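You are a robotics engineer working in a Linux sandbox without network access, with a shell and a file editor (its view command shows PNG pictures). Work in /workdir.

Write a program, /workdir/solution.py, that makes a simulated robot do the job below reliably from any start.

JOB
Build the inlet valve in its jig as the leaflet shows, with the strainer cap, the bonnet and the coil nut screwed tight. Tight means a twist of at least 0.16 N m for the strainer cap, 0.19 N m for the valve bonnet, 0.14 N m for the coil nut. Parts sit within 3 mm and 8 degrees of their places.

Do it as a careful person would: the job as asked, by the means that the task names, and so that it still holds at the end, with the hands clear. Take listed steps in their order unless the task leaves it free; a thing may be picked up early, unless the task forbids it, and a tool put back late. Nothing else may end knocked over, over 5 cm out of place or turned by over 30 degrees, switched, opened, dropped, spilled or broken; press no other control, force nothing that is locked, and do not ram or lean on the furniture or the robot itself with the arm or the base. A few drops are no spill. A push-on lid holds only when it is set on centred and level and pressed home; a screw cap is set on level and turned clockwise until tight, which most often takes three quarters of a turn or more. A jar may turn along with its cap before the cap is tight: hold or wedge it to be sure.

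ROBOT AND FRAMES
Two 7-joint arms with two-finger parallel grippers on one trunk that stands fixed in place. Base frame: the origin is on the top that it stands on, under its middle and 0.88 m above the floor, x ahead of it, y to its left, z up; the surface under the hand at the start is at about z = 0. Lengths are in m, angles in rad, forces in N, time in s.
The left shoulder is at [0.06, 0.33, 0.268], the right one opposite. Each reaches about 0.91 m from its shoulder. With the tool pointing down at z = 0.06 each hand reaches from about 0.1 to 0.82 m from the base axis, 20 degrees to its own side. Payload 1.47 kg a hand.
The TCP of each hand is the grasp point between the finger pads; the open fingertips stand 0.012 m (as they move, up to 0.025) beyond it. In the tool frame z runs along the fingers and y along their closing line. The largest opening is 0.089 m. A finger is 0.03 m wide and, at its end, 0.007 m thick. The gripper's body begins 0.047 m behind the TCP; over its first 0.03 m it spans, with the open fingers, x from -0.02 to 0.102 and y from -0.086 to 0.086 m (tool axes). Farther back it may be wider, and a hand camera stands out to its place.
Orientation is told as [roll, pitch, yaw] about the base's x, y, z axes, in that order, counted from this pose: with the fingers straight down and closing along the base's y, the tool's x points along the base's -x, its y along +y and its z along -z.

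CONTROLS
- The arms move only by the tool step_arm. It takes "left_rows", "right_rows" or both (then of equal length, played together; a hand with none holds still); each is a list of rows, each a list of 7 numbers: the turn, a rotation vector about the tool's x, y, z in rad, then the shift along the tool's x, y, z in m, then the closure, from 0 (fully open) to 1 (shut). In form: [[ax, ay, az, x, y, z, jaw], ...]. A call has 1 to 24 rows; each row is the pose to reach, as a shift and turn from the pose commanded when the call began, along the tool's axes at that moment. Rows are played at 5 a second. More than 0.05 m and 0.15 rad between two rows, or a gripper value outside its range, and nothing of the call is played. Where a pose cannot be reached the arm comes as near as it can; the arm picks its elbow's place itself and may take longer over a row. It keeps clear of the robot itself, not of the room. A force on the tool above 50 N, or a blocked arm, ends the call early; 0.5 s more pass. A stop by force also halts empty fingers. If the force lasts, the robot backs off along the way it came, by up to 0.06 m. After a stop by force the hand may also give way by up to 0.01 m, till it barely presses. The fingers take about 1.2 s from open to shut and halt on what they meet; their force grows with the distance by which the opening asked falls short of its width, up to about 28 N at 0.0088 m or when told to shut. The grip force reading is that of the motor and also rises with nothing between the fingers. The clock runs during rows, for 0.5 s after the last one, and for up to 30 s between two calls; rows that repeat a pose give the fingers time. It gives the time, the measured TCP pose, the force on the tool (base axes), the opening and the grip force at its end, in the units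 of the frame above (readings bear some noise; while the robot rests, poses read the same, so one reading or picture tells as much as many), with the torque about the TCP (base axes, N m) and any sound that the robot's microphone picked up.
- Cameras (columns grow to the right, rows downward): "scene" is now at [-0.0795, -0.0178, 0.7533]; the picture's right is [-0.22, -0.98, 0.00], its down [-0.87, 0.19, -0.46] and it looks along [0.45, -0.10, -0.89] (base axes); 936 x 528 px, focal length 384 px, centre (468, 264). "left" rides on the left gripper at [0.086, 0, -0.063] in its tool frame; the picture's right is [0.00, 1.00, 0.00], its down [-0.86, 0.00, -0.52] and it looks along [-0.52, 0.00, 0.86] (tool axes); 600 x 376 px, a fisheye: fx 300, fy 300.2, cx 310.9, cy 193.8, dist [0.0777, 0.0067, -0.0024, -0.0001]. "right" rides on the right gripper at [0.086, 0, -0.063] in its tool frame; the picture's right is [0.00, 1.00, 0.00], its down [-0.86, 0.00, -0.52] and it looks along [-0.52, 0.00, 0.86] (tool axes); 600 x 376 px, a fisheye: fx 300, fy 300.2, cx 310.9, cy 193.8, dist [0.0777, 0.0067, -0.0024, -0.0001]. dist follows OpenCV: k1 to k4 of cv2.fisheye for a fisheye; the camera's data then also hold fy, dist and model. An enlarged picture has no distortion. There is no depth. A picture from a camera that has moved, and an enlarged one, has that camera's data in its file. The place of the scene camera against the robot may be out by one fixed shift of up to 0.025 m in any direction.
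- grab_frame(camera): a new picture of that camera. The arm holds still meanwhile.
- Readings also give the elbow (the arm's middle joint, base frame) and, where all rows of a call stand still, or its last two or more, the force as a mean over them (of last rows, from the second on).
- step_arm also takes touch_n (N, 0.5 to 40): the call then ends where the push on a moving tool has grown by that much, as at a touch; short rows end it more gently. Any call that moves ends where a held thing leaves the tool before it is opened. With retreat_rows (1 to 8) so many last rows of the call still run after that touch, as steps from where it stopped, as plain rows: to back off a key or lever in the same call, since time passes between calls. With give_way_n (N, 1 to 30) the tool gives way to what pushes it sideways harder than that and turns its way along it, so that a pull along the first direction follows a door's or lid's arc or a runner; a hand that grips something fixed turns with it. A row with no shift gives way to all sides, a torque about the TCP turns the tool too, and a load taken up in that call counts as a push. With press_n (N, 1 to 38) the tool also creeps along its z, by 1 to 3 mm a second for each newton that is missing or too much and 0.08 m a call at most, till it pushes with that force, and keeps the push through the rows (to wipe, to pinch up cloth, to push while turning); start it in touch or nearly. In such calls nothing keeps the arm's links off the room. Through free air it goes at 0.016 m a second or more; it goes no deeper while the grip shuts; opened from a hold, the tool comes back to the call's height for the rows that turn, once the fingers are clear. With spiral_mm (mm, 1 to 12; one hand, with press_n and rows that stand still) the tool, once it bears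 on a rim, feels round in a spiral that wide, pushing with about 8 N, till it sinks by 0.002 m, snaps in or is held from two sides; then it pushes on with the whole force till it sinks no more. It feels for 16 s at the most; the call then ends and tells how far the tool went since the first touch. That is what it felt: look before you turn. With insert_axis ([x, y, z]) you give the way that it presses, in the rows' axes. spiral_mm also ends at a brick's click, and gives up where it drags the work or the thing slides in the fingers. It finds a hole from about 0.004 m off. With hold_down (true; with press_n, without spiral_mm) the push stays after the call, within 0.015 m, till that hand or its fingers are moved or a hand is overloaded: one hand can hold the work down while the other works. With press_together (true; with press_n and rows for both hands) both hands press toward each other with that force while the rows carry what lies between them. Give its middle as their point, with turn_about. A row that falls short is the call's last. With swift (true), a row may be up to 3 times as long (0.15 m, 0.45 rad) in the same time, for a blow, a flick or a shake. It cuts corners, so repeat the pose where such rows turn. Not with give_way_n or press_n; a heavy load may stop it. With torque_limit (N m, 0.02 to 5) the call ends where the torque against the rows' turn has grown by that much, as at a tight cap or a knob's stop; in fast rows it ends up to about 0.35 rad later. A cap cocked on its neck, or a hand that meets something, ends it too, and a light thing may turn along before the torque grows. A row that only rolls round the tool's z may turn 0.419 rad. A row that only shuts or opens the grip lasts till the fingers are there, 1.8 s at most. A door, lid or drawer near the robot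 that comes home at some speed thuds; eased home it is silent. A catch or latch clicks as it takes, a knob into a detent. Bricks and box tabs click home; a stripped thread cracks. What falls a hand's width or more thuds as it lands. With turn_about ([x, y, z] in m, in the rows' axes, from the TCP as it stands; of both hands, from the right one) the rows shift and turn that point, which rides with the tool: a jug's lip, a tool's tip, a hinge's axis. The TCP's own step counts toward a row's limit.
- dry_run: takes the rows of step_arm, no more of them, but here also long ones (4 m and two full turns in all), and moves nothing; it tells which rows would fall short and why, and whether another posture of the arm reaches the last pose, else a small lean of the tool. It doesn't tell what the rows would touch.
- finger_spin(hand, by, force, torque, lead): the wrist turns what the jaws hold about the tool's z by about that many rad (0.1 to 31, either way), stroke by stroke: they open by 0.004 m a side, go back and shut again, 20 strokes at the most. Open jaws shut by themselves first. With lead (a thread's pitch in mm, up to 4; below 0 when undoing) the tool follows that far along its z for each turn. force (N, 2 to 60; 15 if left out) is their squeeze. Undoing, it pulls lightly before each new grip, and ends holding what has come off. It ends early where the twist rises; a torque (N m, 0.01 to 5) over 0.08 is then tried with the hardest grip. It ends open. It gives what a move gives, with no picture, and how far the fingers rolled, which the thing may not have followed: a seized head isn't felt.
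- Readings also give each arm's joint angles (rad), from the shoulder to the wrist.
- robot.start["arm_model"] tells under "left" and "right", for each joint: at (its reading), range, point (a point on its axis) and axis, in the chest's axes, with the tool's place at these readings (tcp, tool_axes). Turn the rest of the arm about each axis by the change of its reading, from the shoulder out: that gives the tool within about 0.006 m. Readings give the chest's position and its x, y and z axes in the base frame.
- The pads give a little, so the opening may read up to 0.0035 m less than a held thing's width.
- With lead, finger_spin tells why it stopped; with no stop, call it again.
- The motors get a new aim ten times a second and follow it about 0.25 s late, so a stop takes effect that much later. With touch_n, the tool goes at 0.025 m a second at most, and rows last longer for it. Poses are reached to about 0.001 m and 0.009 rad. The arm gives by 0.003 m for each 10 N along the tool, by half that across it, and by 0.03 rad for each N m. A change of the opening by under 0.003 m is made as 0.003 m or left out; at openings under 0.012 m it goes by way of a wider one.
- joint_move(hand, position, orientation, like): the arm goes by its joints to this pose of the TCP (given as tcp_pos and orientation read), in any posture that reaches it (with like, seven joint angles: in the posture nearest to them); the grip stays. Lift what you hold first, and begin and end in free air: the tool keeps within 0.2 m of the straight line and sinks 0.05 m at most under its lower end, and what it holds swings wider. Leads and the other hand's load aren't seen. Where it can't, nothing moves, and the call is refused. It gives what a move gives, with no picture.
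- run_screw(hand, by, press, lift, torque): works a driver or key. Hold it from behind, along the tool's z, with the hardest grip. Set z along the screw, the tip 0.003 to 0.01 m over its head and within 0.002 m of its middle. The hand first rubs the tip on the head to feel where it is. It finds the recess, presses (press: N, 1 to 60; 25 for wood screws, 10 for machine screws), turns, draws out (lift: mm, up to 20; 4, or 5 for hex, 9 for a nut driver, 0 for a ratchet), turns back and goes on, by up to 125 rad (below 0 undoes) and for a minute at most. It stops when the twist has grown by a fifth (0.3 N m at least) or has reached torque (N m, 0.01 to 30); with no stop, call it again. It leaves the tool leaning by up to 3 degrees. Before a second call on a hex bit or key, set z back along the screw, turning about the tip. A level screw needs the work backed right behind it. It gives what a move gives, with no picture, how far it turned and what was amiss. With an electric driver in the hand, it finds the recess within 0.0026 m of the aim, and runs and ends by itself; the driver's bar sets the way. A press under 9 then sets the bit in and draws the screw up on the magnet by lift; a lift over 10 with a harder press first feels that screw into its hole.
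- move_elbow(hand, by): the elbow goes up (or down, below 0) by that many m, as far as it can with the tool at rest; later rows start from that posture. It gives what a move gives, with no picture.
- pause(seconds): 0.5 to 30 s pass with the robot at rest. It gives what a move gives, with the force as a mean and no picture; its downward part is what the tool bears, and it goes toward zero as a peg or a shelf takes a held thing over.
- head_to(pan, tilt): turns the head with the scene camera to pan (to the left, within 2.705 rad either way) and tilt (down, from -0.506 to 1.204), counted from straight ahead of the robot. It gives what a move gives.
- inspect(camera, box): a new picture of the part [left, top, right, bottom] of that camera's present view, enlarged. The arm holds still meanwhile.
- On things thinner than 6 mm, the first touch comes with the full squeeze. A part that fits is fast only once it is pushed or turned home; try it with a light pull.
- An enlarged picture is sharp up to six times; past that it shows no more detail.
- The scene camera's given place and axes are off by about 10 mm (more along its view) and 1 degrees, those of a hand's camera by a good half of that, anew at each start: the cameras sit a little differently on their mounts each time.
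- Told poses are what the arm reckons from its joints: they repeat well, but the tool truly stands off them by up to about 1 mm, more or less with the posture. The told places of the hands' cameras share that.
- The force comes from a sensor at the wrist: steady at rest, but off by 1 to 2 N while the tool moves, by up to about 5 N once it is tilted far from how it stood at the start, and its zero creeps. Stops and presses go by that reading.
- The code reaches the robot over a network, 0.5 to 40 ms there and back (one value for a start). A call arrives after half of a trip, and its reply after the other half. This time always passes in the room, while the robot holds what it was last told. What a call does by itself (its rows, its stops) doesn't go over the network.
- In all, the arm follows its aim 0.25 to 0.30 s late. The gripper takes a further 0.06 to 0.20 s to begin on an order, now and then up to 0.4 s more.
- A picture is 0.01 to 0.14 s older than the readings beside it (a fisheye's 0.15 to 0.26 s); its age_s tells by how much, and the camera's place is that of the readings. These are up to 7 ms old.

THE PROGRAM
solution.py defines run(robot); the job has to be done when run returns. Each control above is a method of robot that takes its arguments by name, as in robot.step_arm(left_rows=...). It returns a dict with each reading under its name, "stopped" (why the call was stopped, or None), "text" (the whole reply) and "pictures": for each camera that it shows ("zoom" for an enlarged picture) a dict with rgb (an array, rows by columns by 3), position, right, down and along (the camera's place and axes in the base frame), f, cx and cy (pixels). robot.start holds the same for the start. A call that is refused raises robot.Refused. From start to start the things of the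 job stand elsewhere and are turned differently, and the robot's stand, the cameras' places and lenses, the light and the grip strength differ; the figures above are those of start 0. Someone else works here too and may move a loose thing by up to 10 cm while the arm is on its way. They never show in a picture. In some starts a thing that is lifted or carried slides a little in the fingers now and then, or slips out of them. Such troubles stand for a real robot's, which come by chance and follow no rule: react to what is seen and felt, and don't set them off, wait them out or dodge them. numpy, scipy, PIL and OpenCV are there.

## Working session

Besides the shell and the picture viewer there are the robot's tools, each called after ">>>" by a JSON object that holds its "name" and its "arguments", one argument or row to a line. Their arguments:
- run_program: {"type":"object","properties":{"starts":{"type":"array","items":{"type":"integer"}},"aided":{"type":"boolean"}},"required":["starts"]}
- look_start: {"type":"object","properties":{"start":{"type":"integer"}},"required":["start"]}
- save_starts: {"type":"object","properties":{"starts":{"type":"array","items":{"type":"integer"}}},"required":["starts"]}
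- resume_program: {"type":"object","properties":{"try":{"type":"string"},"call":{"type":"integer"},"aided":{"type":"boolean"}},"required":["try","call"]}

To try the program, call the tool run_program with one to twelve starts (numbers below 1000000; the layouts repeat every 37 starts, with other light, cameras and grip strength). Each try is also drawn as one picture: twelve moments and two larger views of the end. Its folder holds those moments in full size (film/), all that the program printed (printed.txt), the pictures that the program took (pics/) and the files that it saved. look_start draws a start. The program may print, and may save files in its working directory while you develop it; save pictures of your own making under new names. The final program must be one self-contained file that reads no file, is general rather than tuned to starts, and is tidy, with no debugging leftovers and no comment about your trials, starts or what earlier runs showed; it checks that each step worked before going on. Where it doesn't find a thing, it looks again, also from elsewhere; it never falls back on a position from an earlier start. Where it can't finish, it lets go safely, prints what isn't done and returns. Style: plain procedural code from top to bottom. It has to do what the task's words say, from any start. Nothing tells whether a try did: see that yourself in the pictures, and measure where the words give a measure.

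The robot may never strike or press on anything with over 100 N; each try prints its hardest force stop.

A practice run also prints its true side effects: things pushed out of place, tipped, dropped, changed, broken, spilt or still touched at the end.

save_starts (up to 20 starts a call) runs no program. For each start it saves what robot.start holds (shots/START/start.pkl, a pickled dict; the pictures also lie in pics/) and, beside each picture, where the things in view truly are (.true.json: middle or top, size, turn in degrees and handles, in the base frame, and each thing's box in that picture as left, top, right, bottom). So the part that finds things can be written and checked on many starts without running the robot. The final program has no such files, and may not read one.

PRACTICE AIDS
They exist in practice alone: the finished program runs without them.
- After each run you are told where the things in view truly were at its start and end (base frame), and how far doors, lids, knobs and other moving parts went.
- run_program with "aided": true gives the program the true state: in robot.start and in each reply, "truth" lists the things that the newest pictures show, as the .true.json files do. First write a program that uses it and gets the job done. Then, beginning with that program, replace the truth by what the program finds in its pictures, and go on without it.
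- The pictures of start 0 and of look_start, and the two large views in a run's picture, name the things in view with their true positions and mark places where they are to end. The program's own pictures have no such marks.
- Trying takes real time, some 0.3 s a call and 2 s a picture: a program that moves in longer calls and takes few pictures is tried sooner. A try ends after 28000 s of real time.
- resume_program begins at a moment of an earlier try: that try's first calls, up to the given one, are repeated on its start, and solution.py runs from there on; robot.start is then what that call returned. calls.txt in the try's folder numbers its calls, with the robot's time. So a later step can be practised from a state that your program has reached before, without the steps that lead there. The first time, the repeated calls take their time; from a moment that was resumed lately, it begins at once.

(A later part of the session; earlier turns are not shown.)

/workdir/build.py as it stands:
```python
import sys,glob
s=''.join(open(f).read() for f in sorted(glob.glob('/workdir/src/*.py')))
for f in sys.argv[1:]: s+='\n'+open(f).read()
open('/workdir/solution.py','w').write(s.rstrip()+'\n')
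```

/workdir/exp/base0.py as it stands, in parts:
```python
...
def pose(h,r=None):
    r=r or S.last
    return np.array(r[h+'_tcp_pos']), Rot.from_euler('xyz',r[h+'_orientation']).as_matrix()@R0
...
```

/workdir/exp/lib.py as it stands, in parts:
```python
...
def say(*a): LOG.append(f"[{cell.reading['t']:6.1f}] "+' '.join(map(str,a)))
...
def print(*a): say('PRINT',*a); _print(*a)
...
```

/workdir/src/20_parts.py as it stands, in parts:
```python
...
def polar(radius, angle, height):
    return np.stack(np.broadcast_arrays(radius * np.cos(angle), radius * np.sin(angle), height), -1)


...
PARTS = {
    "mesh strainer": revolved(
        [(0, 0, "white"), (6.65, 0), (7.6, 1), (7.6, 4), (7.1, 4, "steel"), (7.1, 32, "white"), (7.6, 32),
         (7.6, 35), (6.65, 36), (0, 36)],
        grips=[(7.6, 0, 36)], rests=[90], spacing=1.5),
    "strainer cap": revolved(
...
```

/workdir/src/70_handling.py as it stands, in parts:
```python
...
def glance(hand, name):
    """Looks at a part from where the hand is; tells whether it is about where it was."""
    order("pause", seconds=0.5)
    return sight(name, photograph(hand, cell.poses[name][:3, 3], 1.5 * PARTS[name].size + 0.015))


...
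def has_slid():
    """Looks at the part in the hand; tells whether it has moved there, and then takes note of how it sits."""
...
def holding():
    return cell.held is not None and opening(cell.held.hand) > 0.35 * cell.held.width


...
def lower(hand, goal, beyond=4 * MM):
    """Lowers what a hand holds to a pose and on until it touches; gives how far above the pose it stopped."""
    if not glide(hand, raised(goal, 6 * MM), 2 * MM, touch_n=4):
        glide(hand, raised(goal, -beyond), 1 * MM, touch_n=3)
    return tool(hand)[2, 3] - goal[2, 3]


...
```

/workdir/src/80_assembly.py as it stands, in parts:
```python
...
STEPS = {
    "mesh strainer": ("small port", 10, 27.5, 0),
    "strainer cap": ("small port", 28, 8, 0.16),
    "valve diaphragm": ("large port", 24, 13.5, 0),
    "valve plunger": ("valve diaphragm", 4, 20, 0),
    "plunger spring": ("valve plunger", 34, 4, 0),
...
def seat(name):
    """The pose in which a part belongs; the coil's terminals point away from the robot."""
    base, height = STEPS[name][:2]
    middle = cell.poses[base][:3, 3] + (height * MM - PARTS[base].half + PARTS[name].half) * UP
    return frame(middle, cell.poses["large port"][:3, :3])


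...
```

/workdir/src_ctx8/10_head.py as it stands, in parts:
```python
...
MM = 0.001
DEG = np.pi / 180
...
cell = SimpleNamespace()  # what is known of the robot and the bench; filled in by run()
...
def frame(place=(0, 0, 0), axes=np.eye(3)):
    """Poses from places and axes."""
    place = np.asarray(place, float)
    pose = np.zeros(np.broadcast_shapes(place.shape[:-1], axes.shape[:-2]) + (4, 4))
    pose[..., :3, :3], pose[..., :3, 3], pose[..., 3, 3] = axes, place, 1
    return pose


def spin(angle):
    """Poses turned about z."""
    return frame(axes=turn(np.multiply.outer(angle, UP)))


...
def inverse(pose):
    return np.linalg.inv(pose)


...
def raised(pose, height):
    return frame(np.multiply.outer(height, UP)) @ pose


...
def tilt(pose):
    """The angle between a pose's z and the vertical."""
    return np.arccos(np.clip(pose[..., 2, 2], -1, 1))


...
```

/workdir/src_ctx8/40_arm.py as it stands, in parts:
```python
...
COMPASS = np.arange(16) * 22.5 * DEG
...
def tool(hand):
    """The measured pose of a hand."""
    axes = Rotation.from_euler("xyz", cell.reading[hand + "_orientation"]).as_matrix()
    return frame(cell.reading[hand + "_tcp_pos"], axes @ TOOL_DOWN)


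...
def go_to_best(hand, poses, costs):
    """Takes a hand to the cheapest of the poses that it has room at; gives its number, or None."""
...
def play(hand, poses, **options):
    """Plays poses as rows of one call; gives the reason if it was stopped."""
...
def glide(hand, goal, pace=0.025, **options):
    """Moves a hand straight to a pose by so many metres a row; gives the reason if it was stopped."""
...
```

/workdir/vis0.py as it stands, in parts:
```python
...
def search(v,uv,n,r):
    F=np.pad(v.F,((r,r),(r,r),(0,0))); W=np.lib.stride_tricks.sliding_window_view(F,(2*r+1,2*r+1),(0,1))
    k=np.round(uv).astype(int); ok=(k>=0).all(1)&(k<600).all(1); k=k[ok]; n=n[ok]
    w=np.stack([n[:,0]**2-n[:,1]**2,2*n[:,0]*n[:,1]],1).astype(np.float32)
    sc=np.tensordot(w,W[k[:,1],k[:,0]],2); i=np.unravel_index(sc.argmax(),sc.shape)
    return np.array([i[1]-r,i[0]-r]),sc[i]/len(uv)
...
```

```bash
cd /workdir; cat > t61.py <<'E'
import glob,re,collections
H=collections.defaultdict(list)
for f in sorted(glob.glob('runs/02[5-9]*/log.txt')+glob.glob('runs/03*/log.txt')):
    cur=None; L=open(f).read().split('\n')
    for i,l in enumerate(L):
        m=re.search(r'pick (\w+) (.*) pitch',l)
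        if m: hand,cur=m.groups()
        m=re.search(r'lowered, above goal by (\S+)',l)
        if m and any('finger_spin' in x for x in L[i+1:i+2]):
            sp=[]
            for x in L[i+1:]:
                if 'finger_spin' not in x: break
                sp.append(float(re.search(r"'fingers rolled': ([\d.]+)",x).group(1)))
            H[cur].append((float(m.group(1)),round(sum(sp),1),f[5:18],hand[0]))
for k,v in H.items():
    v.sort(); print(k,len(v),' '.join(f"{a}/{b}" for a,b,_,_ in v)); print('   top',v[-4:],'low',v[:2])
E
python3 t61.py; awk -F'[][]' '$2>1236 && $2<1283' runs/039_start1210/log.txt | cut -c1-200; grep "seated" runs/039_start1210/log.txt | cut -c1-150
```

```text
strainer cap 52 5.3/25.1 5.4/25.1 5.8/25.2 5.8/25.3 5.8/25.5 5.9/24.8 6.0/24.9 6.0/25.3 6.1/24.6 6.1/24.9 6.1/25.0 6.1/25.1 6.1/25.2 6.2/24.2 6.2/24.6 6.2/24.8 6.2/24.8 6.2/24.8 6.2/24.9 6.2/24.9 6.2/24.9 6.2/24.9 6.2/25.1 6.2/25.2 6.2/25.2 6.2/25.2 6.2/25.4 6.3/24.6 6.3/24.7 6.3/24.9 6.3/25.0 6.3/25.1 6.3/25.2 6.3/25.3 6.3/25.3 6.4/24.9 6.4/25.0 6.4/25.2 6.4/25.2 6.4/26.3 6.5/24.8 6.5/25.2 6.5/25.3 6.6/24.8 6.6/25.0 6.6/25.5 6.7/25.3 6.8/25.1 7.0/25.0 7.1/24.8 7.1/25.0 7.3/24.9
   top [(7.0, 25.0, '038_start1152', 'r'), (7.1, 24.8, '028_start1113', 'r'), (7.1, 25.0, '028_start1114', 'l'), (7.3, 24.9, '031_start1116', 'r')] low [(5.3, 25.1, '028_start1110', 'l'), (5.4, 25.1, '028_start1119', 'r')]
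valve bonnet 45 5.1/25.2 5.1/25.2 5.3/24.7 5.4/26.7 5.5/24.9 5.5/24.9 5.5/24.9 5.5/25.1 5.5/25.2 5.6/25.0 5.6/25.1 5.7/24.9 5.7/25.0 5.7/25.0 5.7/25.1 5.7/25.2 5.7/25.2 5.7/25.4 5.8/24.9 5.8/25.0 5.8/25.1 5.8/25.1 5.8/25.1 5.8/25.1 5.8/25.1 5.8/25.1 5.8/25.2 5.8/25.2 5.8/25.3 5.8/25.4 5.9/25.0 5.9/25.3 6.0/25.1 6.0/25.1 6.0/25.2 6.0/25.2 6.1/25.1 6.1/25.2 6.1/25.2 6.2/25.0 6.3/24.6 6.7/24.7 6.7/24.9 6.8/25.1 8.3/25.3
   top [(6.7, 24.7, '038_start1152', 'l'), (6.7, 24.9, '038_start1151', 'l'), (6.8, 25.1, '028_start1114', 'l'), (8.3, 25.3, '028_start1111', 'r')] low [(5.1, 25.2, '028_start1119', 'r'), (5.1, 25.2, '039_start1210', 'l')]
coil nut 47 6.6/37.5 6.9/37.7 7.0/37.5 7.1/37.8 7.2/37.1 7.2/37.4 7.2/37.5 7.2/37.6 7.2/37.8 7.3/37.3 7.3/37.4 7.3/37.4 7.3/37.7 7.4/37.3 7.4/37.4 7.4/37.5 7.4/37.5 7.4/37.5 7.4/37.6 7.4/37.6 7.4/37.7 7.4/37.7 7.4/37.9 7.5/37.3 7.5/37.4 7.5/37.4 7.5/37.8 7.5/37.9 7.6/37.9 7.7/37.6 7.7/37.6 7.9/37.6 8.2/37.1 8.2/37.5 8.5/37.9 9.1/37.4 10.5/40.4 10.5/41.0 10.5/41.1 10.5/42.9 10.7/4.0 10.7/40.5 10.7/41.5 10.8/41.4 10.9/39.9 11.0/41.6 11.3/41.4
   top [(10.8, 41.4, '028_start1121', 'r'), (10.9, 39.9, '032_start1145', 'l'), (11.0, 41.6, '028_start1111', 'l'), (11.3, 41.4, '038_start1151', 'l')] low [(6.6, 37.5, '028_start1110', 'l'), (6.9, 37.7, '028_start1119', 'r')]
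[1236.7] measure coil nut (335.1,-241.3,19.0) tilt 0.0 az -90 truth [ 335. -241.   19.] tilt 0
[1236.7] pick left coil nut pitch 0 w 28.0 cost 0.00 [ 1.1  0.7 -0.   1.4  0.   1.1  1.1]
[1241.2]   sight coil nut True moved [-0.058   0.2032  0.    ] truth [ 335. -241.   19.] tilt 0
[1248.2]   picked w 27.1 grip 23.9 held [-0.6002  0.     22.2   ] F [-0.5, -0.2, -0.7]
[1253.5]   sight valve bonnet True moved [ 0.1077 -0.0036 -0.    ] truth [ 265. -148.   76.] tilt 0
[1254.8]   in hand dx 0.0 dz 0.0 swing 0.3 score 1.00 1.00 
[1260.1]     step_arm {'touch_n': 4} -> stopped in row 17 (left hand): TOUCH  xyz [ 265.7 -148.3  138.9] F [-0.8, 0.4, -0.4] T [-0.03, -0.09, 0.02] w 26.9
[1260.1]   lowered, above goal by 10.7
[1282.5]     finger_spin {'by': 15, 'force': 25, 'torque': 0.28, 'lead': 1.5} -> the grip shut on nothing {'fingers rolled': 4.014, 'strokes': 2} xyz [ 265.8 -147.4  135.8] F [-0.4, -0.1, -0.7] T [0.0
[ 426.0]   seated? d [ 0.2 -0.4  0.3] tilt 1.0 yaw 0.0 score 0.99 truth [265. -81.  40.] tilt 0 -105.0
[ 572.1]   seated? d [ 0.5 -0.1  0.2] tilt 0.3 yaw 0.0 score 0.91 truth [265. -80.  52.] tilt 0 -84.0
[ 618.9]   seated? d [ 0.2 -0.2 -0. ] tilt 0.2 yaw -0.0 score 0.94 truth [ 266. -148.   46.] tilt 0 -152.0
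[ 789.1]   seated? d [ 0.2 -0.5 -0. ] tilt 0.3 yaw -0.0 score 0.93 truth [ 266. -148.   61.] tilt 0 11.0
[ 830.0]   seated? d [ 0.2 -0.3 -0.4] tilt 0.5 yaw -0.0 score 0.92 truth [ 266. -148.   82.] tilt 0 54.0
[1133.6]   seated? d [-0.9  0.2 -0.3] tilt 0.2 yaw 0.0 score 0.91 truth [ 265. -148.   76.] tilt 0 36.0
[1180.4]   seated? d [ 0.3 -0.6  0. ] tilt 0.4 yaw -0.1 score 1.06 truth [ 269. -148.   80.] tilt 0 -90.0
[1296.6]   seated? d [-2.2 -1.2 -0.5] tilt 2.4 yaw -0.1 score 0.17 truth [109. -53.  13.] tilt 90 -173.0
[1468.9]   seated? d [ 0.1 -0.7  0.2] tilt 0.5 yaw 0.2 score 1.06 truth [ 269. -148.   80.] tilt 0 -90.0
[1676.1]   seated? d [-0.  -0.5  0.4] tilt 0.2 yaw 0.0 score 1.12 truth [ 265. -148.  106.] tilt 0 -68.0
[1684.5]   seated? d [ 0.5 -0.6  0.3] tilt 0.4 yaw 0.3 score 1.03 truth [ 269. -148.   80.] tilt 0 -90.0
```

```bash
cd /workdir; cat resume.py; cat > exp/nut.py <<'E'
def resumed(key):
    name='coil nut'
    held, part, (base, _, _, twist) = cell.held, PARTS[name], STEPS[name]
    hand, top = held.hand, max(cell.poses[other][2, 3] + PARTS[other].half for other in cell.fitted)
    lift = max(max(top + 0.02, 0.075) - seat(name)[2, 3] + part.half, 0.04)
    go_to_best(hand, raised(seat(name) @ spin(COMPASS) @ inverse(held.pose), lift) @ frame([-0.04, 0, 0]), 0)
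    glance(hand, base)
    aim = frame(seat(name)[:3, 3], cell.aim[hand][:3, :3])
    glide(hand, raised(aim @ frame(-held.pose[:3, 3]), lift))
    for r,a in [(0,0)]+[(r,a) for r in (0.8,1.6,2.6) for a in (0,90,180,270)]:
        for mode in ('give','spiral'):
            goal = aim @ frame(polar(r*MM,a*DEG,0) - held.pose[:3, 3])
            glide(hand, raised(goal, 0.018))
            h = lower(hand, goal); p0=tool(hand)[:3,3]-seat(name)[:3,3]; t0=cell.reading['t']
            if h>9.3*MM:
                if mode=='give': st=play(hand,np.array([cell.aim[hand]]*10),press_n=7,give_way_n=1.5)
                else: st=play(hand,np.array([cell.aim[hand]]*3),press_n=8,spiral_mm=3)
                say('RES',r,a,mode,'h %.1f -> %.1f'%(h*1e3,(tool(hand)[2,3]-goal[2,3])*1e3),p0[:2]*1e3,(tool(hand)[:2,3]-seat(name)[:2,3])*1e3,'tilt %.1f'%(180-tilt(tool(hand))/DEG),'dt %.1f'%(cell.reading['t']-t0),st,cell.reading[hand+'_contact_force'])
            else: say('RES',r,a,'h %.1f'%(h*1e3),p0[:2]*1e3)
            glide(hand, raised(cell.aim[hand], 0.012),4*MM)
            if not holding(): say('RES lost'); return
            if h<=9.3*MM: break
    glide(hand, raised(aim @ frame(-held.pose[:3, 3]), lift)); has_slid()
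E
python3 resume.py 039_start1210 'insert coil nut' exp/nut.py
```

```text
"""python3 resume.py RUN 'key prefix' [extra files]: builds solution.py that resumes there; prints the call number."""
import sys,pickle,zlib,base64,subprocess
run,key=sys.argv[1:3]
CK=pickle.load(open(f'/workdir/runs/{run}/ck.pkl','rb'))
ks=[k for k in CK if k.startswith(key)]
if not ks: print(list(CK)); sys.exit()
k=ks[0]; t=float(k.split('@')[1])
calls=[l.split() for l in open(f'/workdir/runs/{run}/calls.txt')]
c=[l for l in calls if len(l)>2 and abs(float(l[1])-t)<0.16]
subprocess.run(['python3','/workdir/build.py','exp/lib.py',*sys.argv[3:]])
open('/workdir/solution.py','a').write(f"\nRESUME=({k!r},{base64.b64encode(zlib.compress(CK[k]))!r})\n")
print(k,c)
insert coil nut@1250.3 [['583', '1250.3', 's', 'step_arm']]
```

>>> {"name": "resume_program", "arguments": {
  "try": "039_start1210",
  "call": 583,
  "aided": true
}}

```text
start 1210: the program ran to its end; ended at 1553 s after 106 calls; force stops 0; side effects: iv nut is still touched; picture: runs/040_start1210/film.png
truly, at the start (base frame, m): mesh strainer middle [0.334, -0.106, 0.03], turned -128.0 degrees; valve diaphragm middle [0.175, 0.082, 0.022], turned 163.0 degrees; valve plunger middle [0.139, -0.252, 0.006], turned 91.0 degrees; plunger spring middle [0.179, -0.127, 0.02], turned 53.0 degrees; solenoid coil middle [0.379, -0.272, 0.03], turned 143.0 degrees; strainer cap middle [0.316, 0.029, 0.024], turned -84.0 degrees; valve bonnet middle [0.443, 0.08, 0.023], turned 9.0 degrees; coil nut middle [0.22, -0.345, 0.019], turned -14.0 degrees; humidity dial middle [0.315, -0.485, 0.348], turned to 0.0 degrees (shut 0.0, open 270.0); blower switch middle [0.314, -0.525, 0.246], turned to 0.0 degrees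 (shut 0.0, open 70.0); humidifier door middle [0.268, -0.789, 0.297], turned to 0.1 degrees (shut 0.0, open 112.0); power switch middle [0.314, -0.445, 0.246], turned to 0.0 degrees (shut 0.0, open 70.0); valve leaflet middle [0.622, -0.137, 0.133], turned -98.0 degrees; old pad frame middle [0.338, -0.79, 0.269], turned -90.0 degrees; water valve lever middle [0.206, -0.475, 0.065], turned to 0.0 degrees (shut 0.0, open 90.0); valve kit board middle [0.3, -0.12, 0.015], turned -90.0 degrees
truly, at the end (base frame, m): mesh strainer middle [0.264, -0.082, 0.043], turned -104.0 degrees; solenoid coil middle [0.265, -0.148, 0.088], turned -86.0 degrees; strainer cap middle [0.263, -0.082, 0.055], turned -83.0 degrees; valve bonnet middle [0.261, -0.149, 0.082], turned 37.0 degrees; coil nut middle [0.264, -0.147, 0.149], turned 112.0 degrees; inlet valve body middle [0.266, -0.122, 0.035], turned -89.0 degrees; valve kit board middle [0.3, -0.12, 0.015], turned -90.0 degrees; power switch middle [0.314, -0.445, 0.246], turned to 0.0 degrees (shut 0.0, open 70.0); humidity dial middle [0.315, -0.485, 0.348], turned to 0.0 degrees (shut 0.0, open 270.0); water valve lever middle [0.206, -0.475, 0.065], turned to 0.0 degrees (shut 0.0, open 90.0); valve leaflet middle [0.622, -0.137, 0.133], turned -98.0 degrees; blower switch middle [0.314, -0.525, 0.246], turned to 0.0 degrees (shut 0.0, open 70.0)
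truly, parts that move: humidity dial turns from 0 (shut) to 270 (open) degrees: 0 at the start, 0 to 0 on the way, 0 at the end; blower switch turns from 0 (shut) to 70 (open) degrees: 0 at the start, 0 to 0 on the way, 0 at the end; humidifier door turns from 0 (shut) to 112 (open) degrees: 0.1 at the start, 0.1 to 0.1 on the way, 0.1 at the end; power switch turns from 0 (shut) to 70 (open) degrees: 0 at the start, 0 to 0 on the way, 0 at the end; water valve lever turns from 0 (shut) to 90 (open) degrees: 0 at the start, 0 to 0 on the way, 0 at the end
real 517 cpu 3 MB 241
```

```bash
cd /workdir; grep "RES" runs/040_start1210/log.txt | cut -c1-330; grep -v RES runs/040_start1210/log.txt | head -12 | cut -c1-400
```

```text
[1258.0] RES 0 0 h 7.4 [ 0.6283 -0.1242]
[1264.6] RES 0.8 0 give h 11.3 -> 7.2 [ 1.1283 -0.4242] [ 0.6283 -0.0242] tilt 0.3 dt 2.5 None [-1.8, 1.0, 6.0]
[1279.8] RES 0.8 0 spiral h 11.0 -> 6.8 [ 1.3283 -0.4242] [ 0.7283 -1.3242] tilt 1.2 dt 10.9 stopped in row 3 (left hand): it sank and bears again, or is held from two sides; the commanded pose is now the measured one [-1.5, 1.1, 0.4]
[1286.4] RES 0.8 90 give h 14.5 -> 12.9 [ 1.3283 -2.2242] [ 1.1283 -1.5242] tilt 0.8 dt 2.6 None [-0.6, -1.1, 4.8]
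[1307.9] RES 0.8 90 spiral h 12.9 -> 70.9 [ 0.5283 -1.2242] [-1.8717 -1.8242] tilt 0.6 dt 17.2 None [-0.5, 0.0, -1.0]
[1314.7] RES 0.8 180 give h 12.6 -> 12.5 [ 0.4283 -0.2242] [ 0.6283 -0.1242] tilt 0.6 dt 2.5 None [-0.4, 1.9, 7.0]
[1326.1] RES 0.8 180 spiral h 17.6 -> 6.4 [-0.0717  0.2758] [0.3283 0.0758] tilt 0.2 dt 7.7 stopped in row 3 (left hand): it sank and bears again, or is held from two sides; the commanded pose is now the measured one [-0.3, -0.2, 0.0]
[1333.0] RES 0.8 270 give h 15.3 -> 14.7 [ 0.3283 -1.3242] [-1.3717 -0.9242] tilt 0.7 dt 2.6 None [-1.5, 1.2, 5.7]
[1354.7] RES 0.8 270 spiral h 15.0 -> 27.8 [ 0.0283 -0.2242] [-0.8717 -0.8242] tilt 0.7 dt 17.1 None [-0.3, 0.0, -0.5]
[1361.0] RES 1.6 0 give h 18.5 -> 18.5 [ 2.4283 -0.9242] [ 2.4283 -1.1242] tilt 0.5 dt 2.6 None [-0.6, 0.7, 5.9]
[1377.2] RES 1.6 0 spiral h 18.5 -> 8.3 [2.1283 0.0758] [ 8.4283 -2.9242] tilt 0.6 dt 12.7 stopped in row 3 (left hand): it sank and bears again, or is held from two sides; the commanded pose is now the measured one [0.1, 0.2, -0.1]
[1383.3] RES 1.6 90 give h 18.1 -> 18.1 [ 0.8283 -1.7242] [ 0.9283 -2.2242] tilt 0.1 dt 2.6 None [-0.8, 1.1, 7.1]
[1404.4] RES 1.6 90 spiral h 18.1 -> 8.4 [ 0.5283 -1.4242] [ 2.1283 -4.0242] tilt 0.4 dt 17.5 stopped in row 3 (left hand): it sank and bears again, or is held from two sides; the commanded pose is now the measured one [-0.3, 0.3, 0.8]
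[1410.6] RES 1.6 180 give h 17.4 -> 17.4 [-1.1717 -0.7242] [-1.1717 -0.9242] tilt 0.2 dt 2.6 None [-1.0, 1.0, 7.2]
[1429.6] RES 1.6 180 spiral h 17.7 -> 8.4 [-0.6717  0.2758] [ 3.4283 -7.0242] tilt 0.4 dt 15.6 stopped in row 3 (left hand): it sank and bears again, or is held from two sides; the commanded pose is now the measured one [-0.2, -0.4, -0.1]
[1435.8] RES 1.6 270 give h 17.6 -> 17.6 [0.8283 1.9758] [1.0283 1.7758] tilt 0.5 dt 2.6 None [-1.5, -0.2, 6.3]
[1456.3] RES 1.6 270 spiral h 17.7 -> 13.7 [0.5283 1.4758] [2.5283 1.6758] tilt 0.5 dt 17.1 None [-1.0, -5.3, 6.8]
[1462.6] RES 2.6 0 give h 17.3 -> 17.2 [3.8283 0.2758] [ 3.9283 -0.4242] tilt 0.2 dt 2.5 None [-1.1, 1.0, 7.0]
[1477.0] RES 2.6 0 spiral h 17.3 -> 10.0 [3.2283 0.3758] [11.6283  0.6758] tilt 0.9 dt 10.6 stopped in row 3 (left hand): it sank and bears again, or is held from two sides; the commanded pose is now the measured one [-0.8, -0.1, -0.6]
[1483.1] RES 2.6 90 give h 17.2 -> 17.2 [ 0.3283 -2.7242] [ 0.7283 -3.2242] tilt 0.1 dt 2.5 None [-0.5, 0.8, 7.0]
[1500.2] RES 2.6 90 spiral h 17.3 -> 7.7 [ 0.7283 -3.1242] [ 8.6283 -5.1242] tilt 0.8 dt 13.4 stopped in row 3 (left hand): it sank and bears again, or is held from two sides; the commanded pose is now the measured one [0.0, 0.0, -0.1]
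[1506.3] RES 2.6 180 give h 16.7 -> 16.7 [-1.1717 -0.1242] [-1.0717 -0.3242] tilt 0.2 dt 2.6 None [-0.8, 0.6, 5.6]
[1527.2] RES 2.6 180 spiral h 16.6 -> 16.8 [-1.7717  0.1758] [0.0283 1.1758] tilt 0.2 dt 17.2 None [-0.8, 0.2, 9.7]
[1533.5] RES 2.6 270 give h 16.8 -> 16.8 [1.2283 2.5758] [1.3283 2.1758] tilt 0.3 dt 2.6 None [-1.1, -0.2, 6.3]
[1550.7] RES 2.6 270 spiral h 17.0 -> 8.4 [0.9283 2.4758] [ 7.2283 -0.2242] tilt 0.7 dt 13.7 stopped in row 3 (left hand): it sank and bears again, or is held from two sides; the commanded pose is now the measured one [-0.6, -0.3, -0.7]
[1253.8]   sight valve bonnet True moved [-0.0182  0.1405 -0.    ] truth [ 265. -148.   76.] tilt 0
[1258.0]     step_arm {'touch_n': 4} -> stopped in row 7 (left hand): TOUCH  xyz [ 265.5 -147.6  135.6] F [-0.6, 0.2, -0.1] T [-0.04, -0.09, 0.0] w 26.9
[1258.0]   lowered, above goal by 7.4
[1262.1]     step_arm {'touch_n': 4} -> stopped in row 6 (left hand): TOUCH  xyz [ 266.  -147.9  139.5] F [-0.6, 0.0, -0.8] T [-0.01, -0.1, 0.01] w 26.4
[1262.1]   lowered, above goal by 11.3
[1264.6]     step_arm {'press_n': 7, 'give_way_n': 1.5} -> None  xyz [ 265.5 -147.5  135.4] F [-1.8, 1.0, 6.0] T [0.11, -0.17, 0.02] w 25.9
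[1268.9]     step_arm {'touch_n': 4} -> stopped in row 6 (left hand): TOUCH  xyz [ 266.2 -147.9  139.2] F [-0.4, 0.2, -0.4] T [-0.02, -0.02, 0.01] w 25.9
[1268.9]   lowered, above goal by 11.0
[1279.8]     step_arm {'press_n': 8, 'spiral_mm': 3} -> stopped in row 3 (left hand): it sank and bears again, or is held from two sides; the commanded pose is now the measured one {'the left tool went since the first touch': [-0.0003, -0.0012, -0.0043]} xyz [ 265.6 -148.8  135. ] F [-1.5, 1.1, 0.4] T [-0.03, -0.07, 0.01] w 25.9
[1283.8]     step_arm {'touch_n': 4} -> stopped in row 6 (left hand): TOUCH  xyz [ 266.2 -149.7  142.7] F [-1.7, 3.0, -4.7] T [-0.16, 0.04, 0.02] w 25.9
[1283.8]   lowered, above goal by 14.5
[1286.4]     step_arm {'press_n': 7, 'give_way_n': 1.5} -> None  xyz [ 266.  -149.   141.1] F [-0.6, -1.1, 4.8] T [-0.15, -0.02, -0.03] w 25.9
```

```bash
cd /workdir; sed -i "s/for mode in ('give','spiral')/for mode in ('give',)/; s/for r in (0.8,1.6,2.6) for a in (0,90,180,270)/for r in (0.7,1.2,1.7,2.4) for a in (0,90,180,270)/; s/            glide(hand, raised(cell.aim\[hand\], 0.012),4\*MM)/            if glide(hand, raised(cell.aim[hand], 0.012),2*MM,touch_n=2.5): say('RES stuck'); return/" exp/nut.py; python3 resume.py 039_start1210 'insert coil nut' exp/nut.py
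```

```text
insert coil nut@1250.3 [['583', '1250.3', 's', 'step_arm']]
```

>>> {"name": "resume_program", "arguments": {
  "try": "039_start1210",
  "call": 583,
  "aided": true
}}

```text
start 1210: the program ran to its end; ended at 1259 s after 8 calls; force stops 0; side effects: iv nut is still touched; picture: runs/041_start1210/film.png
truly, at the start (base frame, m): mesh strainer middle [0.334, -0.106, 0.03], turned -128.0 degrees; valve diaphragm middle [0.175, 0.082, 0.022], turned 163.0 degrees; valve plunger middle [0.139, -0.252, 0.006], turned 91.0 degrees; plunger spring middle [0.179, -0.127, 0.02], turned 53.0 degrees; solenoid coil middle [0.379, -0.272, 0.03], turned 143.0 degrees; strainer cap middle [0.316, 0.029, 0.024], turned -84.0 degrees; valve bonnet middle [0.443, 0.08, 0.023], turned 9.0 degrees; coil nut middle [0.22, -0.345, 0.019], turned -14.0 degrees; humidity dial middle [0.315, -0.485, 0.348], turned to 0.0 degrees (shut 0.0, open 270.0); blower switch middle [0.314, -0.525, 0.246], turned to 0.0 degrees (shut 0.0, open 70.0); humidifier door middle [0.268, -0.789, 0.297], turned to 0.1 degrees (shut 0.0, open 112.0); power switch middle [0.314, -0.445, 0.246], turned to 0.0 degrees (shut 0.0, open 70.0); valve leaflet middle [0.622, -0.137, 0.133], turned -98.0 degrees; old pad frame middle [0.338, -0.79, 0.269], turned -90.0 degrees; water valve lever middle [0.206, -0.475, 0.065], turned to 0.0 degrees (shut 0.0, open 90.0); valve kit board middle [0.3, -0.12, 0.015], turned -90.0 degrees
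truly, at the end (base frame, m): solenoid coil middle [0.269, -0.148, 0.08], turned -90.0 degrees; strainer cap middle [0.265, -0.08, 0.052], turned -84.0 degrees; valve bonnet middle [0.265, -0.148, 0.076], turned 36.0 degrees; coil nut middle [0.265, -0.148, 0.113], turned 120.0 degrees; inlet valve body middle [0.265, -0.119, 0.03], turned -90.0 degrees; valve kit board middle [0.3, -0.12, 0.015], turned -90.0 degrees; humidity dial middle [0.315, -0.485, 0.348], turned to 0.0 degrees (shut 0.0, open 270.0); power switch middle [0.314, -0.445, 0.246], turned to 0.0 degrees (shut 0.0, open 70.0); water valve lever middle [0.206, -0.475, 0.065], turned to 0.0 degrees (shut 0.0, open 90.0); valve leaflet middle [0.622, -0.137, 0.133], turned -98.0 degrees; blower switch middle [0.314, -0.525, 0.246], turned to 0.0 degrees (shut 0.0, open 70.0)
truly, parts that move: humidity dial turns from 0 (shut) to 270 (open) degrees: 0 at the start, 0 to 0 on the way, 0 at the end; blower switch turns from 0 (shut) to 70 (open) degrees: 0 at the start, 0 to 0 on the way, 0 at the end; humidifier door turns from 0 (shut) to 112 (open) degrees: 0.1 at the start, 0.1 to 0.1 on the way, 0.1 at the end; power switch turns from 0 (shut) to 70 (open) degrees: 0 at the start, 0 to 0 on the way, 0 at the end; water valve lever turns from 0 (shut) to 90 (open) degrees: 0 at the start, 0 to 0 on the way, 0 at the end
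real 14 cpu 1 MB 126
```

```bash
cd /workdir; grep "RES" runs/041_start1210/log.txt | cut -c1-200
```

```text
[1258.0] RES 0 0 h 7.4 [0.3826 0.1244]
[1258.9] RES stuck
```

```bash
cd /workdir; ls; wc -l src/*.py; cat src/80_assembly.py
```

```text
base.pkl
build.py
cal1.py
cal_cache.pkl
coil.pkl
dev.py
ed1.py
exp
fits.pkl
groups.pkl
mont.py
mount33.npy
new.pkl
pics
prof.py
prof2.py
prof3.py
rep.py
resume.py
runs
shots
show.py
solution.py
src
src_ctx5
src_ctx6
src_ctx7
src_ctx8
start0
sub.py
t1.py
t10.py
t11.py
t12.py
t13.py
t14.py
t15.py
t16.py
t17.py
t18.py
t19.py
t2.py
t20.py
t21.py
t22.py
t23.py
t24.py
t25.py
t26.py
t27.py
t28.py
t29.py
t3.py
t30.py
t31.py
t32.py
t4.py
t40.py
t41.py
t42.py
t43.py
t44.py
t45.py
t46.py
t47.py
t48.py
t49.py
t5.py
t50.py
t51.py
t52.py
t53.py
t54.py
t55.py
t56.py
t57.py
t58.py
t59.py
t5b.py
t6.py
t60.py
t61.py
t7.py
t8.py
t9.py
tl.py
tri.py
vis0.py
   94 src/10_head.py
  165 src/20_parts.py
  176 src/30_room.py
  243 src/40_arm.py
  127 src/50_sight.py
   76 src/52_fit.py
   94 src/55_bench.py
  191 src/60_search.py
  346 src/70_handling.py
  325 src/80_assembly.py
 1837 total


# ---------------------------------------------------------------- building the valve

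# In the leaflet's order: what each part goes onto, the height of its foot over the foot of that and the
# height of the fingertips over its own foot (mm), and the twist (N m) that it has to be screwed to.
STEPS = {
    "mesh strainer": ("small port", 10, 27.5, 0),
    "strainer cap": ("small port", 28, 8, 0.16),
    "valve diaphragm": ("large port", 24, 13.5, 0),
    "valve plunger": ("valve diaphragm", 4, 20, 0),
    "plunger spring": ("valve plunger", 34, 4, 0),
    "valve bonnet": ("large port", 28.5, 9, 0.19),
    "solenoid coil": ("valve bonnet", 22, 16, 0),
    "coil nut": ("valve bonnet", 58.5, 4, 0.14),
}
LEAD = 1.5  # of the threads, in mm
THREAD = 10 * MM  # a part that is to be screwed on comes to rest up to about so far above its seat
TURNED = 4.5 * DEG  # from here on the coil is turned back to how it belongs
EITHER_WAY_UP = ("mesh strainer", "plunger spring")


def seat(name):
    """The pose in which a part belongs; the coil's terminals point away from the robot."""
    base, height = STEPS[name][:2]
    middle = cell.poses[base][:3, 3] + (height * MM - PARTS[base].half + PARTS[name].half) * UP
    return frame(middle, cell.poses["large port"][:3, :3])


def top_grasps(name):
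    """Ways to take an upright part from straight above that also suit its seat; the best first."""
    part, pose = PARTS[name], cell.poses[name]
    tips = STEPS[name][2] * MM - part.half
    width = 2 * max(radius for radius, _, high in part.grips if high > tips)
    tools = pointing_down(pose[:3, 3] + (tips + fingertip(width)) * UP, np.arange(32) * 11.25 * DEG)
    found = []
    for hand in HANDS:
        solids = obstacles(hand, [name])
        room, starts = arm_room(hand, tools, width, solids)
        costs = shortfall(finger_room(tools, width, solids, part_solids(name, pose)), 1.3 * MM, 3.5 * MM)
        costs = costs + shortfall(room, 3 * MM, 30 * MM) + mistrust(hand, tools)
        if part.marks:
            room = arm_room(hand, seat(name) @ inverse(pose) @ tools, width, solids)[0]
            costs = costs + shortfall(room, 3 * MM, 15 * MM)
        costs = costs + 0.2 * (hand != cell.hand) + 0.03 * length(starts - joints(hand))
        found += [SimpleNamespace(name=name, hand=hand, grasp=grasp, width=width, posture=start, cost=cost)
                  for grasp, start, cost in zip(tools, starts, costs) if cost < np.inf]
    return sorted(found, key=lambda move: move.cost)


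def upright_tilts(name):
    return [0, np.pi] if name in EITHER_WAY_UP else [0]


def onward_moves(name, rolls):
    """Moves that stand a part up, or put it where that is easier, each with its cost up to when the part stands."""
    pose, tried = cell.poses[name], []
    options = [(move.cost, move) for move in moves(name, upright_tilts(name), rolls)[:1]]
    if not options or options[0][0] > 2.2:
        for move in moves(name, PARTS[name].rests[:1], rolls):
            unlike = all(length((move.rest - rest)[:3].T) @ [0, 0, 1, 4] > 0.65 for rest in tried)
            if unlike and len(tried) < 10 and all(move.cost + 1 < cost for cost, _ in options):
                tried.append(move.rest)
                cell.poses[name] = move.rest
                options += [(move.cost + 0.3 + onward.cost, move) for onward in moves(name, upright_tilts(name))[:1]]
        cell.poses[name] = pose
    return options


def next_move(name):
    """The best move towards standing a part up, or else any that lays it elsewhere; None if there is none."""
    options = onward_moves(name, [0.0])
    if all(cost > 4 for cost, _ in options):
        options += onward_moves(name, ROLLS)
    options = options or [(move.cost, move) for move in moves(name, PARTS[name].rests, ROLLS)]
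    return min(options, key=lambda option: option[0])[1] if options else None


def clearing_move(name):
    """A move that takes away a loose part which keeps the hands from the named one."""
    known, place = dict(cell.poses), cell.poses[name][:3, 3]
    loose = [other for other in known if other != name and other not in cell.fitted]
    for other in sorted(loose, key=lambda other: length(known[other][:3, 3] - place))[:3]:
        del cell.poses[other]
        if moves(name, np.r_[0, PARTS[name].rests]):
            cell.poses.update(known)
            away = moves(other, np.r_[0, PARTS[other].rests])
            if away:
                return min(away, key=lambda move: move.cost - 5 * min(length(move.rest[:3, 3] - place), 0.3))
    cell.poses.update(known)
    raise Trouble(f"there is no room to take the {name}")


def make_ready(name):
    """Stands a part upright on the board where a hand can take it from above, if need be by way of its side."""
    for moves_left in range(6, -1, -1):
        if name in EITHER_WAY_UP and tilt(cell.poses[name]) > 90 * DEG:
            cell.poses[name] = cell.poses[name] @ frame(axes=turn([np.pi, 0, 0]))
        standing = tilt(cell.poses[name]) < 4 * DEG and cell.poses[name][2, 3] - PARTS[name].half < BOARD_TOP + 5 * MM
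        if standing and top_grasps(name):
            return
        if moves_left:
            move = next_move(name) or clearing_move(name)
            pick(move)
            set_down(move.leans, move.rest)
            find(move.name)
    raise Trouble(f"the {name} doesn't stay upright")


def insert(name):
    """Brings the part in the hand beside its seat, looks at the seat and lowers the part into it, or onto its thread."""
    held, part, (base, _, _, twist) = cell.held, PARTS[name], STEPS[name]
    hand, top = held.hand, max(cell.poses[other][2, 3] + PARTS[other].half for other in cell.fitted)
    lift = max(max(top + 0.02, 0.075) - seat(name)[2, 3] + part.half, 0.04)
    turns = spin(np.zeros(1) if part.marks else COMPASS)
    if go_to_best(hand, raised(seat(name) @ turns @ inverse(held.pose), lift) @ frame([-0.04, 0, 0]), 0) is None:
        raise Trouble(f"the {hand} arm finds no clear way to the valve")
    if not glance(hand, base):
        raise Trouble(f"the {base} isn't in sight")
    aim = frame(seat(name)[:3, 3], cell.aim[hand][:3, :3])
    if glide(hand, raised(aim @ frame(-held.pose[:3, 3]), lift)):
        raise Trouble(f"the {name} met something on its way")
    has_slid()
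    if tilt(aim @ held.pose) > 3 * DEG:
        raise Trouble(f"the {name} has swung in the fingers")
    offsets = [0 * UP, *polar(1.6 * MM, np.array([0, 180, 60, 240, 120, 300]) * DEG, 0)]
    while offsets and holding():
        offset = offsets.pop(0)
        goal = aim @ frame(offset - held.pose[:3, 3])
        glide(hand, raised(goal, lift))
        height = lower(hand, goal)
        if height < 3.5 * MM + THREAD * (twist > 0) and holding():
            if not (twist and offset.any()):
                return
            offsets = [0 * UP]  # it has passed what was in its way, and goes onto the middle of its thread
        lift = height + 4 * MM
    raise Trouble(f"the {name} doesn't go down into its seat")


def screw_on(name):
    """Turns the part in the hand clockwise till it takes twice the twist asked for; it is let go."""
    held, rolled = cell.held, 0
    hand, start = held.hand, tool(held.hand)[2, 3]
    cell.held, cell.poses[name] = None, tool(hand) @ held.pose
    while rolled < 60:
        reply = order("finger_spin", hand=hand, by=15, force=25, torque=2 * STEPS[name][3], lead=LEAD)
        cell.aim[hand], cell.closure[hand] = tool(hand), 1 - opening(hand) / 0.089
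        rolled += reply["fingers rolled"]
        if reply["stopped"]:
            break
        place = np.r_[seat(name)[:2, 3], max(start - rolled * LEAD * MM / (2 * np.pi), start - 5 * MM)]
        glide(hand, pointing_down(place, np.arctan2(-cell.aim[hand][1, 0], -cell.aim[hand][0, 0])))
    rise(hand)
    if "rose to the torque" not in (reply["stopped"] or ""):
        raise Trouble(f"the {name} doesn't come tight")


def fit_seated(name, shots):
    """The pose near its seat in which pictures show a part, and its score."""
    part = PARTS[name]
    for shot in shots:
        shot.screens = [(PARTS[other], cell.poses[other]) for other in cell.fitted]
    poses = np.array([raised(seat(name), height * MM) for height in range(0, 13, 2)])
    for pixel in (part.size / 30, part.size / 60):
        views = [study(shot, pixel) for shot in shots]
        poses = np.concatenate([slide(part, pose[None], views, 4)[0] for pose in poses])
    poses = refine(part, poses, views, leeway(1 * MM, [1 * DEG, 1 * DEG, 3 * DEG]))
    poses = turned_to_marks(part, poses[[scored(part, poses, views).argmax()]], views)
    poses = refine(part, poses, views, leeway(1 * MM, [1 * DEG, 1 * DEG, 3 * DEG]))
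    scores = scored(part, poses, views) - 0.005 * tilt(poses)
    return poses[scores.argmax()], scores.max()


def look_at_seat(name):
    """Looks at a part's seat from several sides; tells whether the part is there, and takes note of how it sits."""
    cell.poses[name] = seat(name)
    shots = list(look_round(seat(name)[:3, 3], 1.5 * PARTS[name].size + 0.015, 3))
    if not shots:
        raise Trouble(f"no hand gets a view of the seat of the {name}")
    cell.poses[name], score = fit_seated(name, shots)
    return score > 0.6


def sits(name, proud=0.0):
    """Whether a part was last seen upright in its seat, or up to so far above it."""
    error = inverse(seat(name)) @ cell.poses[name]
    return tilt(error) < 6 * DEG and length(error[:3, 3] - error[2, 3].clip(0, proud) * UP) < 2.5 * MM


def turned_by(name):
    """The angle by which an upright part was last seen turned from how it belongs; none for a plain one."""
    return turn_vector((inverse(seat(name)) @ cell.poses[name])[:3, :3])[2] if PARTS[name].marks else 0.0


def accept(name):
    """Looks at a part in its seat and counts it as fitted if it sits right; tells whether it does."""
    if look_at_seat(name) and sits(name) and abs(turned_by(name)) < TURNED:
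        cell.poses[name] = frame(np.r_[cell.poses[name][:2, 3], seat(name)[2, 3]], seat(name)[:3, :3])
        cell.fitted.append(name)
    return name in cell.fitted


def locate(name):
    """Finds a part: in its seat if it was last over that, or else wherever it is."""
    over_seat = name in cell.poses and length((cell.poses[name] - seat(name))[:2, 3]) < 0.02
    if not (over_seat and look_at_seat(name)):
        find(name)


def best_top_grasp(name):
    for move in top_grasps(name):
        return move
    raise Trouble(f"there is no room to take the {name} from above")


def put_in(name, again):
    """Takes a part to its seat from where it is, screws it tight if it has a thread, and checks how it sits.

    After a trouble it first looks at the loose part that went in last, and leaves off if that has been upset.
    """
    threaded, last = STEPS[name][3] > 0, cell.fitted[-1]
    if not sits(name, THREAD * threaded):
        make_ready(name)
        if again and last in STEPS and not STEPS[last][3] and not accept(cell.fitted.pop()):
            return
        pick(best_top_grasp(name))
        insert(name)
    elif threaded or abs(turned_by(name)) >= TURNED:
        angle = turned_by(name)
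        grip(best_top_grasp(name))
        glide(cell.hand, cell.aim[cell.hand] @ spin(angle))
    if threaded:
        screw_on(name)
    elif cell.held:
        release()
    if not accept(name):
        raise Trouble(f"the {name} doesn't sit right")


def check_coil():
    """Looks whether the nut has taken the coil along; if so, both are to be done again where they sit."""
    coil = "solenoid coil"
    cell.fitted.remove(coil)
    if works(look_at_seat, coil) and sits(coil) and abs(turned_by(coil)) >= TURNED:
        cell.fitted.remove("coil nut")
    else:
        cell.fitted.append(coil)


def recover():
    """Gets the hand up after a trouble, and free of what it holds."""
    hand, held, loaded = cell.hand, cell.held, holding()
    if held and not loaded:
        below = (tool(hand) @ held.pose)[:3, 3] * [1, 1, 0] + (BOARD_TOP + PARTS[held.name].half) * UP
        cell.held, cell.poses[held.name] = None, frame(below)
    if not loaded:
        set_fingers(hand, opening(hand) + SLACK)
    if tool(hand)[2, 3] < 0.1 or gaps(dots(tool(hand)[None, :3, 3]), valve_solids()).min() < 0.05:
        rise(hand)
    if loaded:
        has_slid()
        set_down(upright_tilts(held.name), tool(hand) @ held.pose)


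def let_go():
    """Lowers what the hand holds until it touches something, and leaves it there."""
    glide(cell.hand, raised(tool(cell.hand), -tool(cell.hand)[2, 3]), 4 * MM, touch_n=3)
    release()


def works(step, *arguments):
    """Runs a step; tells whether it worked, and prints why if it didn't."""
    try:
        step(*arguments)
    except (Trouble, cell.robot.Refused) as trouble:
        print(f"Trouble: {trouble}.")
        return False
    return True


def unfitted():
    return [name for name in STEPS if name not in cell.fitted]


def build_valve():
    """Does the steps of the leaflet; after a trouble the hand is got free, and it goes on from where the parts are."""
    attempts = dict.fromkeys(STEPS, 0)
    while unfitted() and max(attempts.values()) < 10:
        name = unfitted()[0]
        again, attempts[name] = attempts[name] > 0, attempts[name] + 1
        may_have_moved = again or name not in cell.poses or tilt(cell.poses[name]) > 4 * DEG
        if may_have_moved and not any(works(locate, name) for _ in range(2)):
            return
        if not works(put_in, name, again) and not any(works(recover) for _ in range(3)) and cell.held:
            let_go()
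        if not unfitted():
            check_coil()


def find_parts():
    """Looks over the bench and measures how each loose part lies."""
    tiles, board = survey(0), raised(cell.board, BOARD_TOP)[None]
    for pixel in (2 * MM, 1 * MM):
        board = refine(BOARD, board, [study(tile, pixel) for tile in tiles], leeway([0.02, 0.02, FIXED], [FIXED, FIXED, 0.1]))
    cell.board = raised(board[0], -board[0, 2, 3])
    for name in PLAINEST_FIRST:
        works(find, name, tiles)


def begin(robot):
    cell.robot, cell.reading, cell.hand, cell.held = robot, robot.start, "left", None
    cell.board, cell.leaflet, cell.poses, cell.fitted, cell.failed = None, None, {}, list(PORTS), []
    cell.aim = {hand: tool(hand) for hand in HANDS}
    cell.parked = {hand: joints(hand) for hand in HANDS}
    cell.closure = dict.fromkeys(HANDS, 0.0)
    cell.mount = dict.fromkeys(HANDS, CAMERA)
    cell.wood = dict.fromkeys(HANDS, np.array([0.16, -0.32, 4.9]))


def run(robot):
    begin(robot)
    if works(find_bench) and works(find_parts):
        build_valve()
    works(park, cell.hand)
    print(f"Not done: {', '.join(unfitted())}." if unfitted() else "The valve is built.")
```

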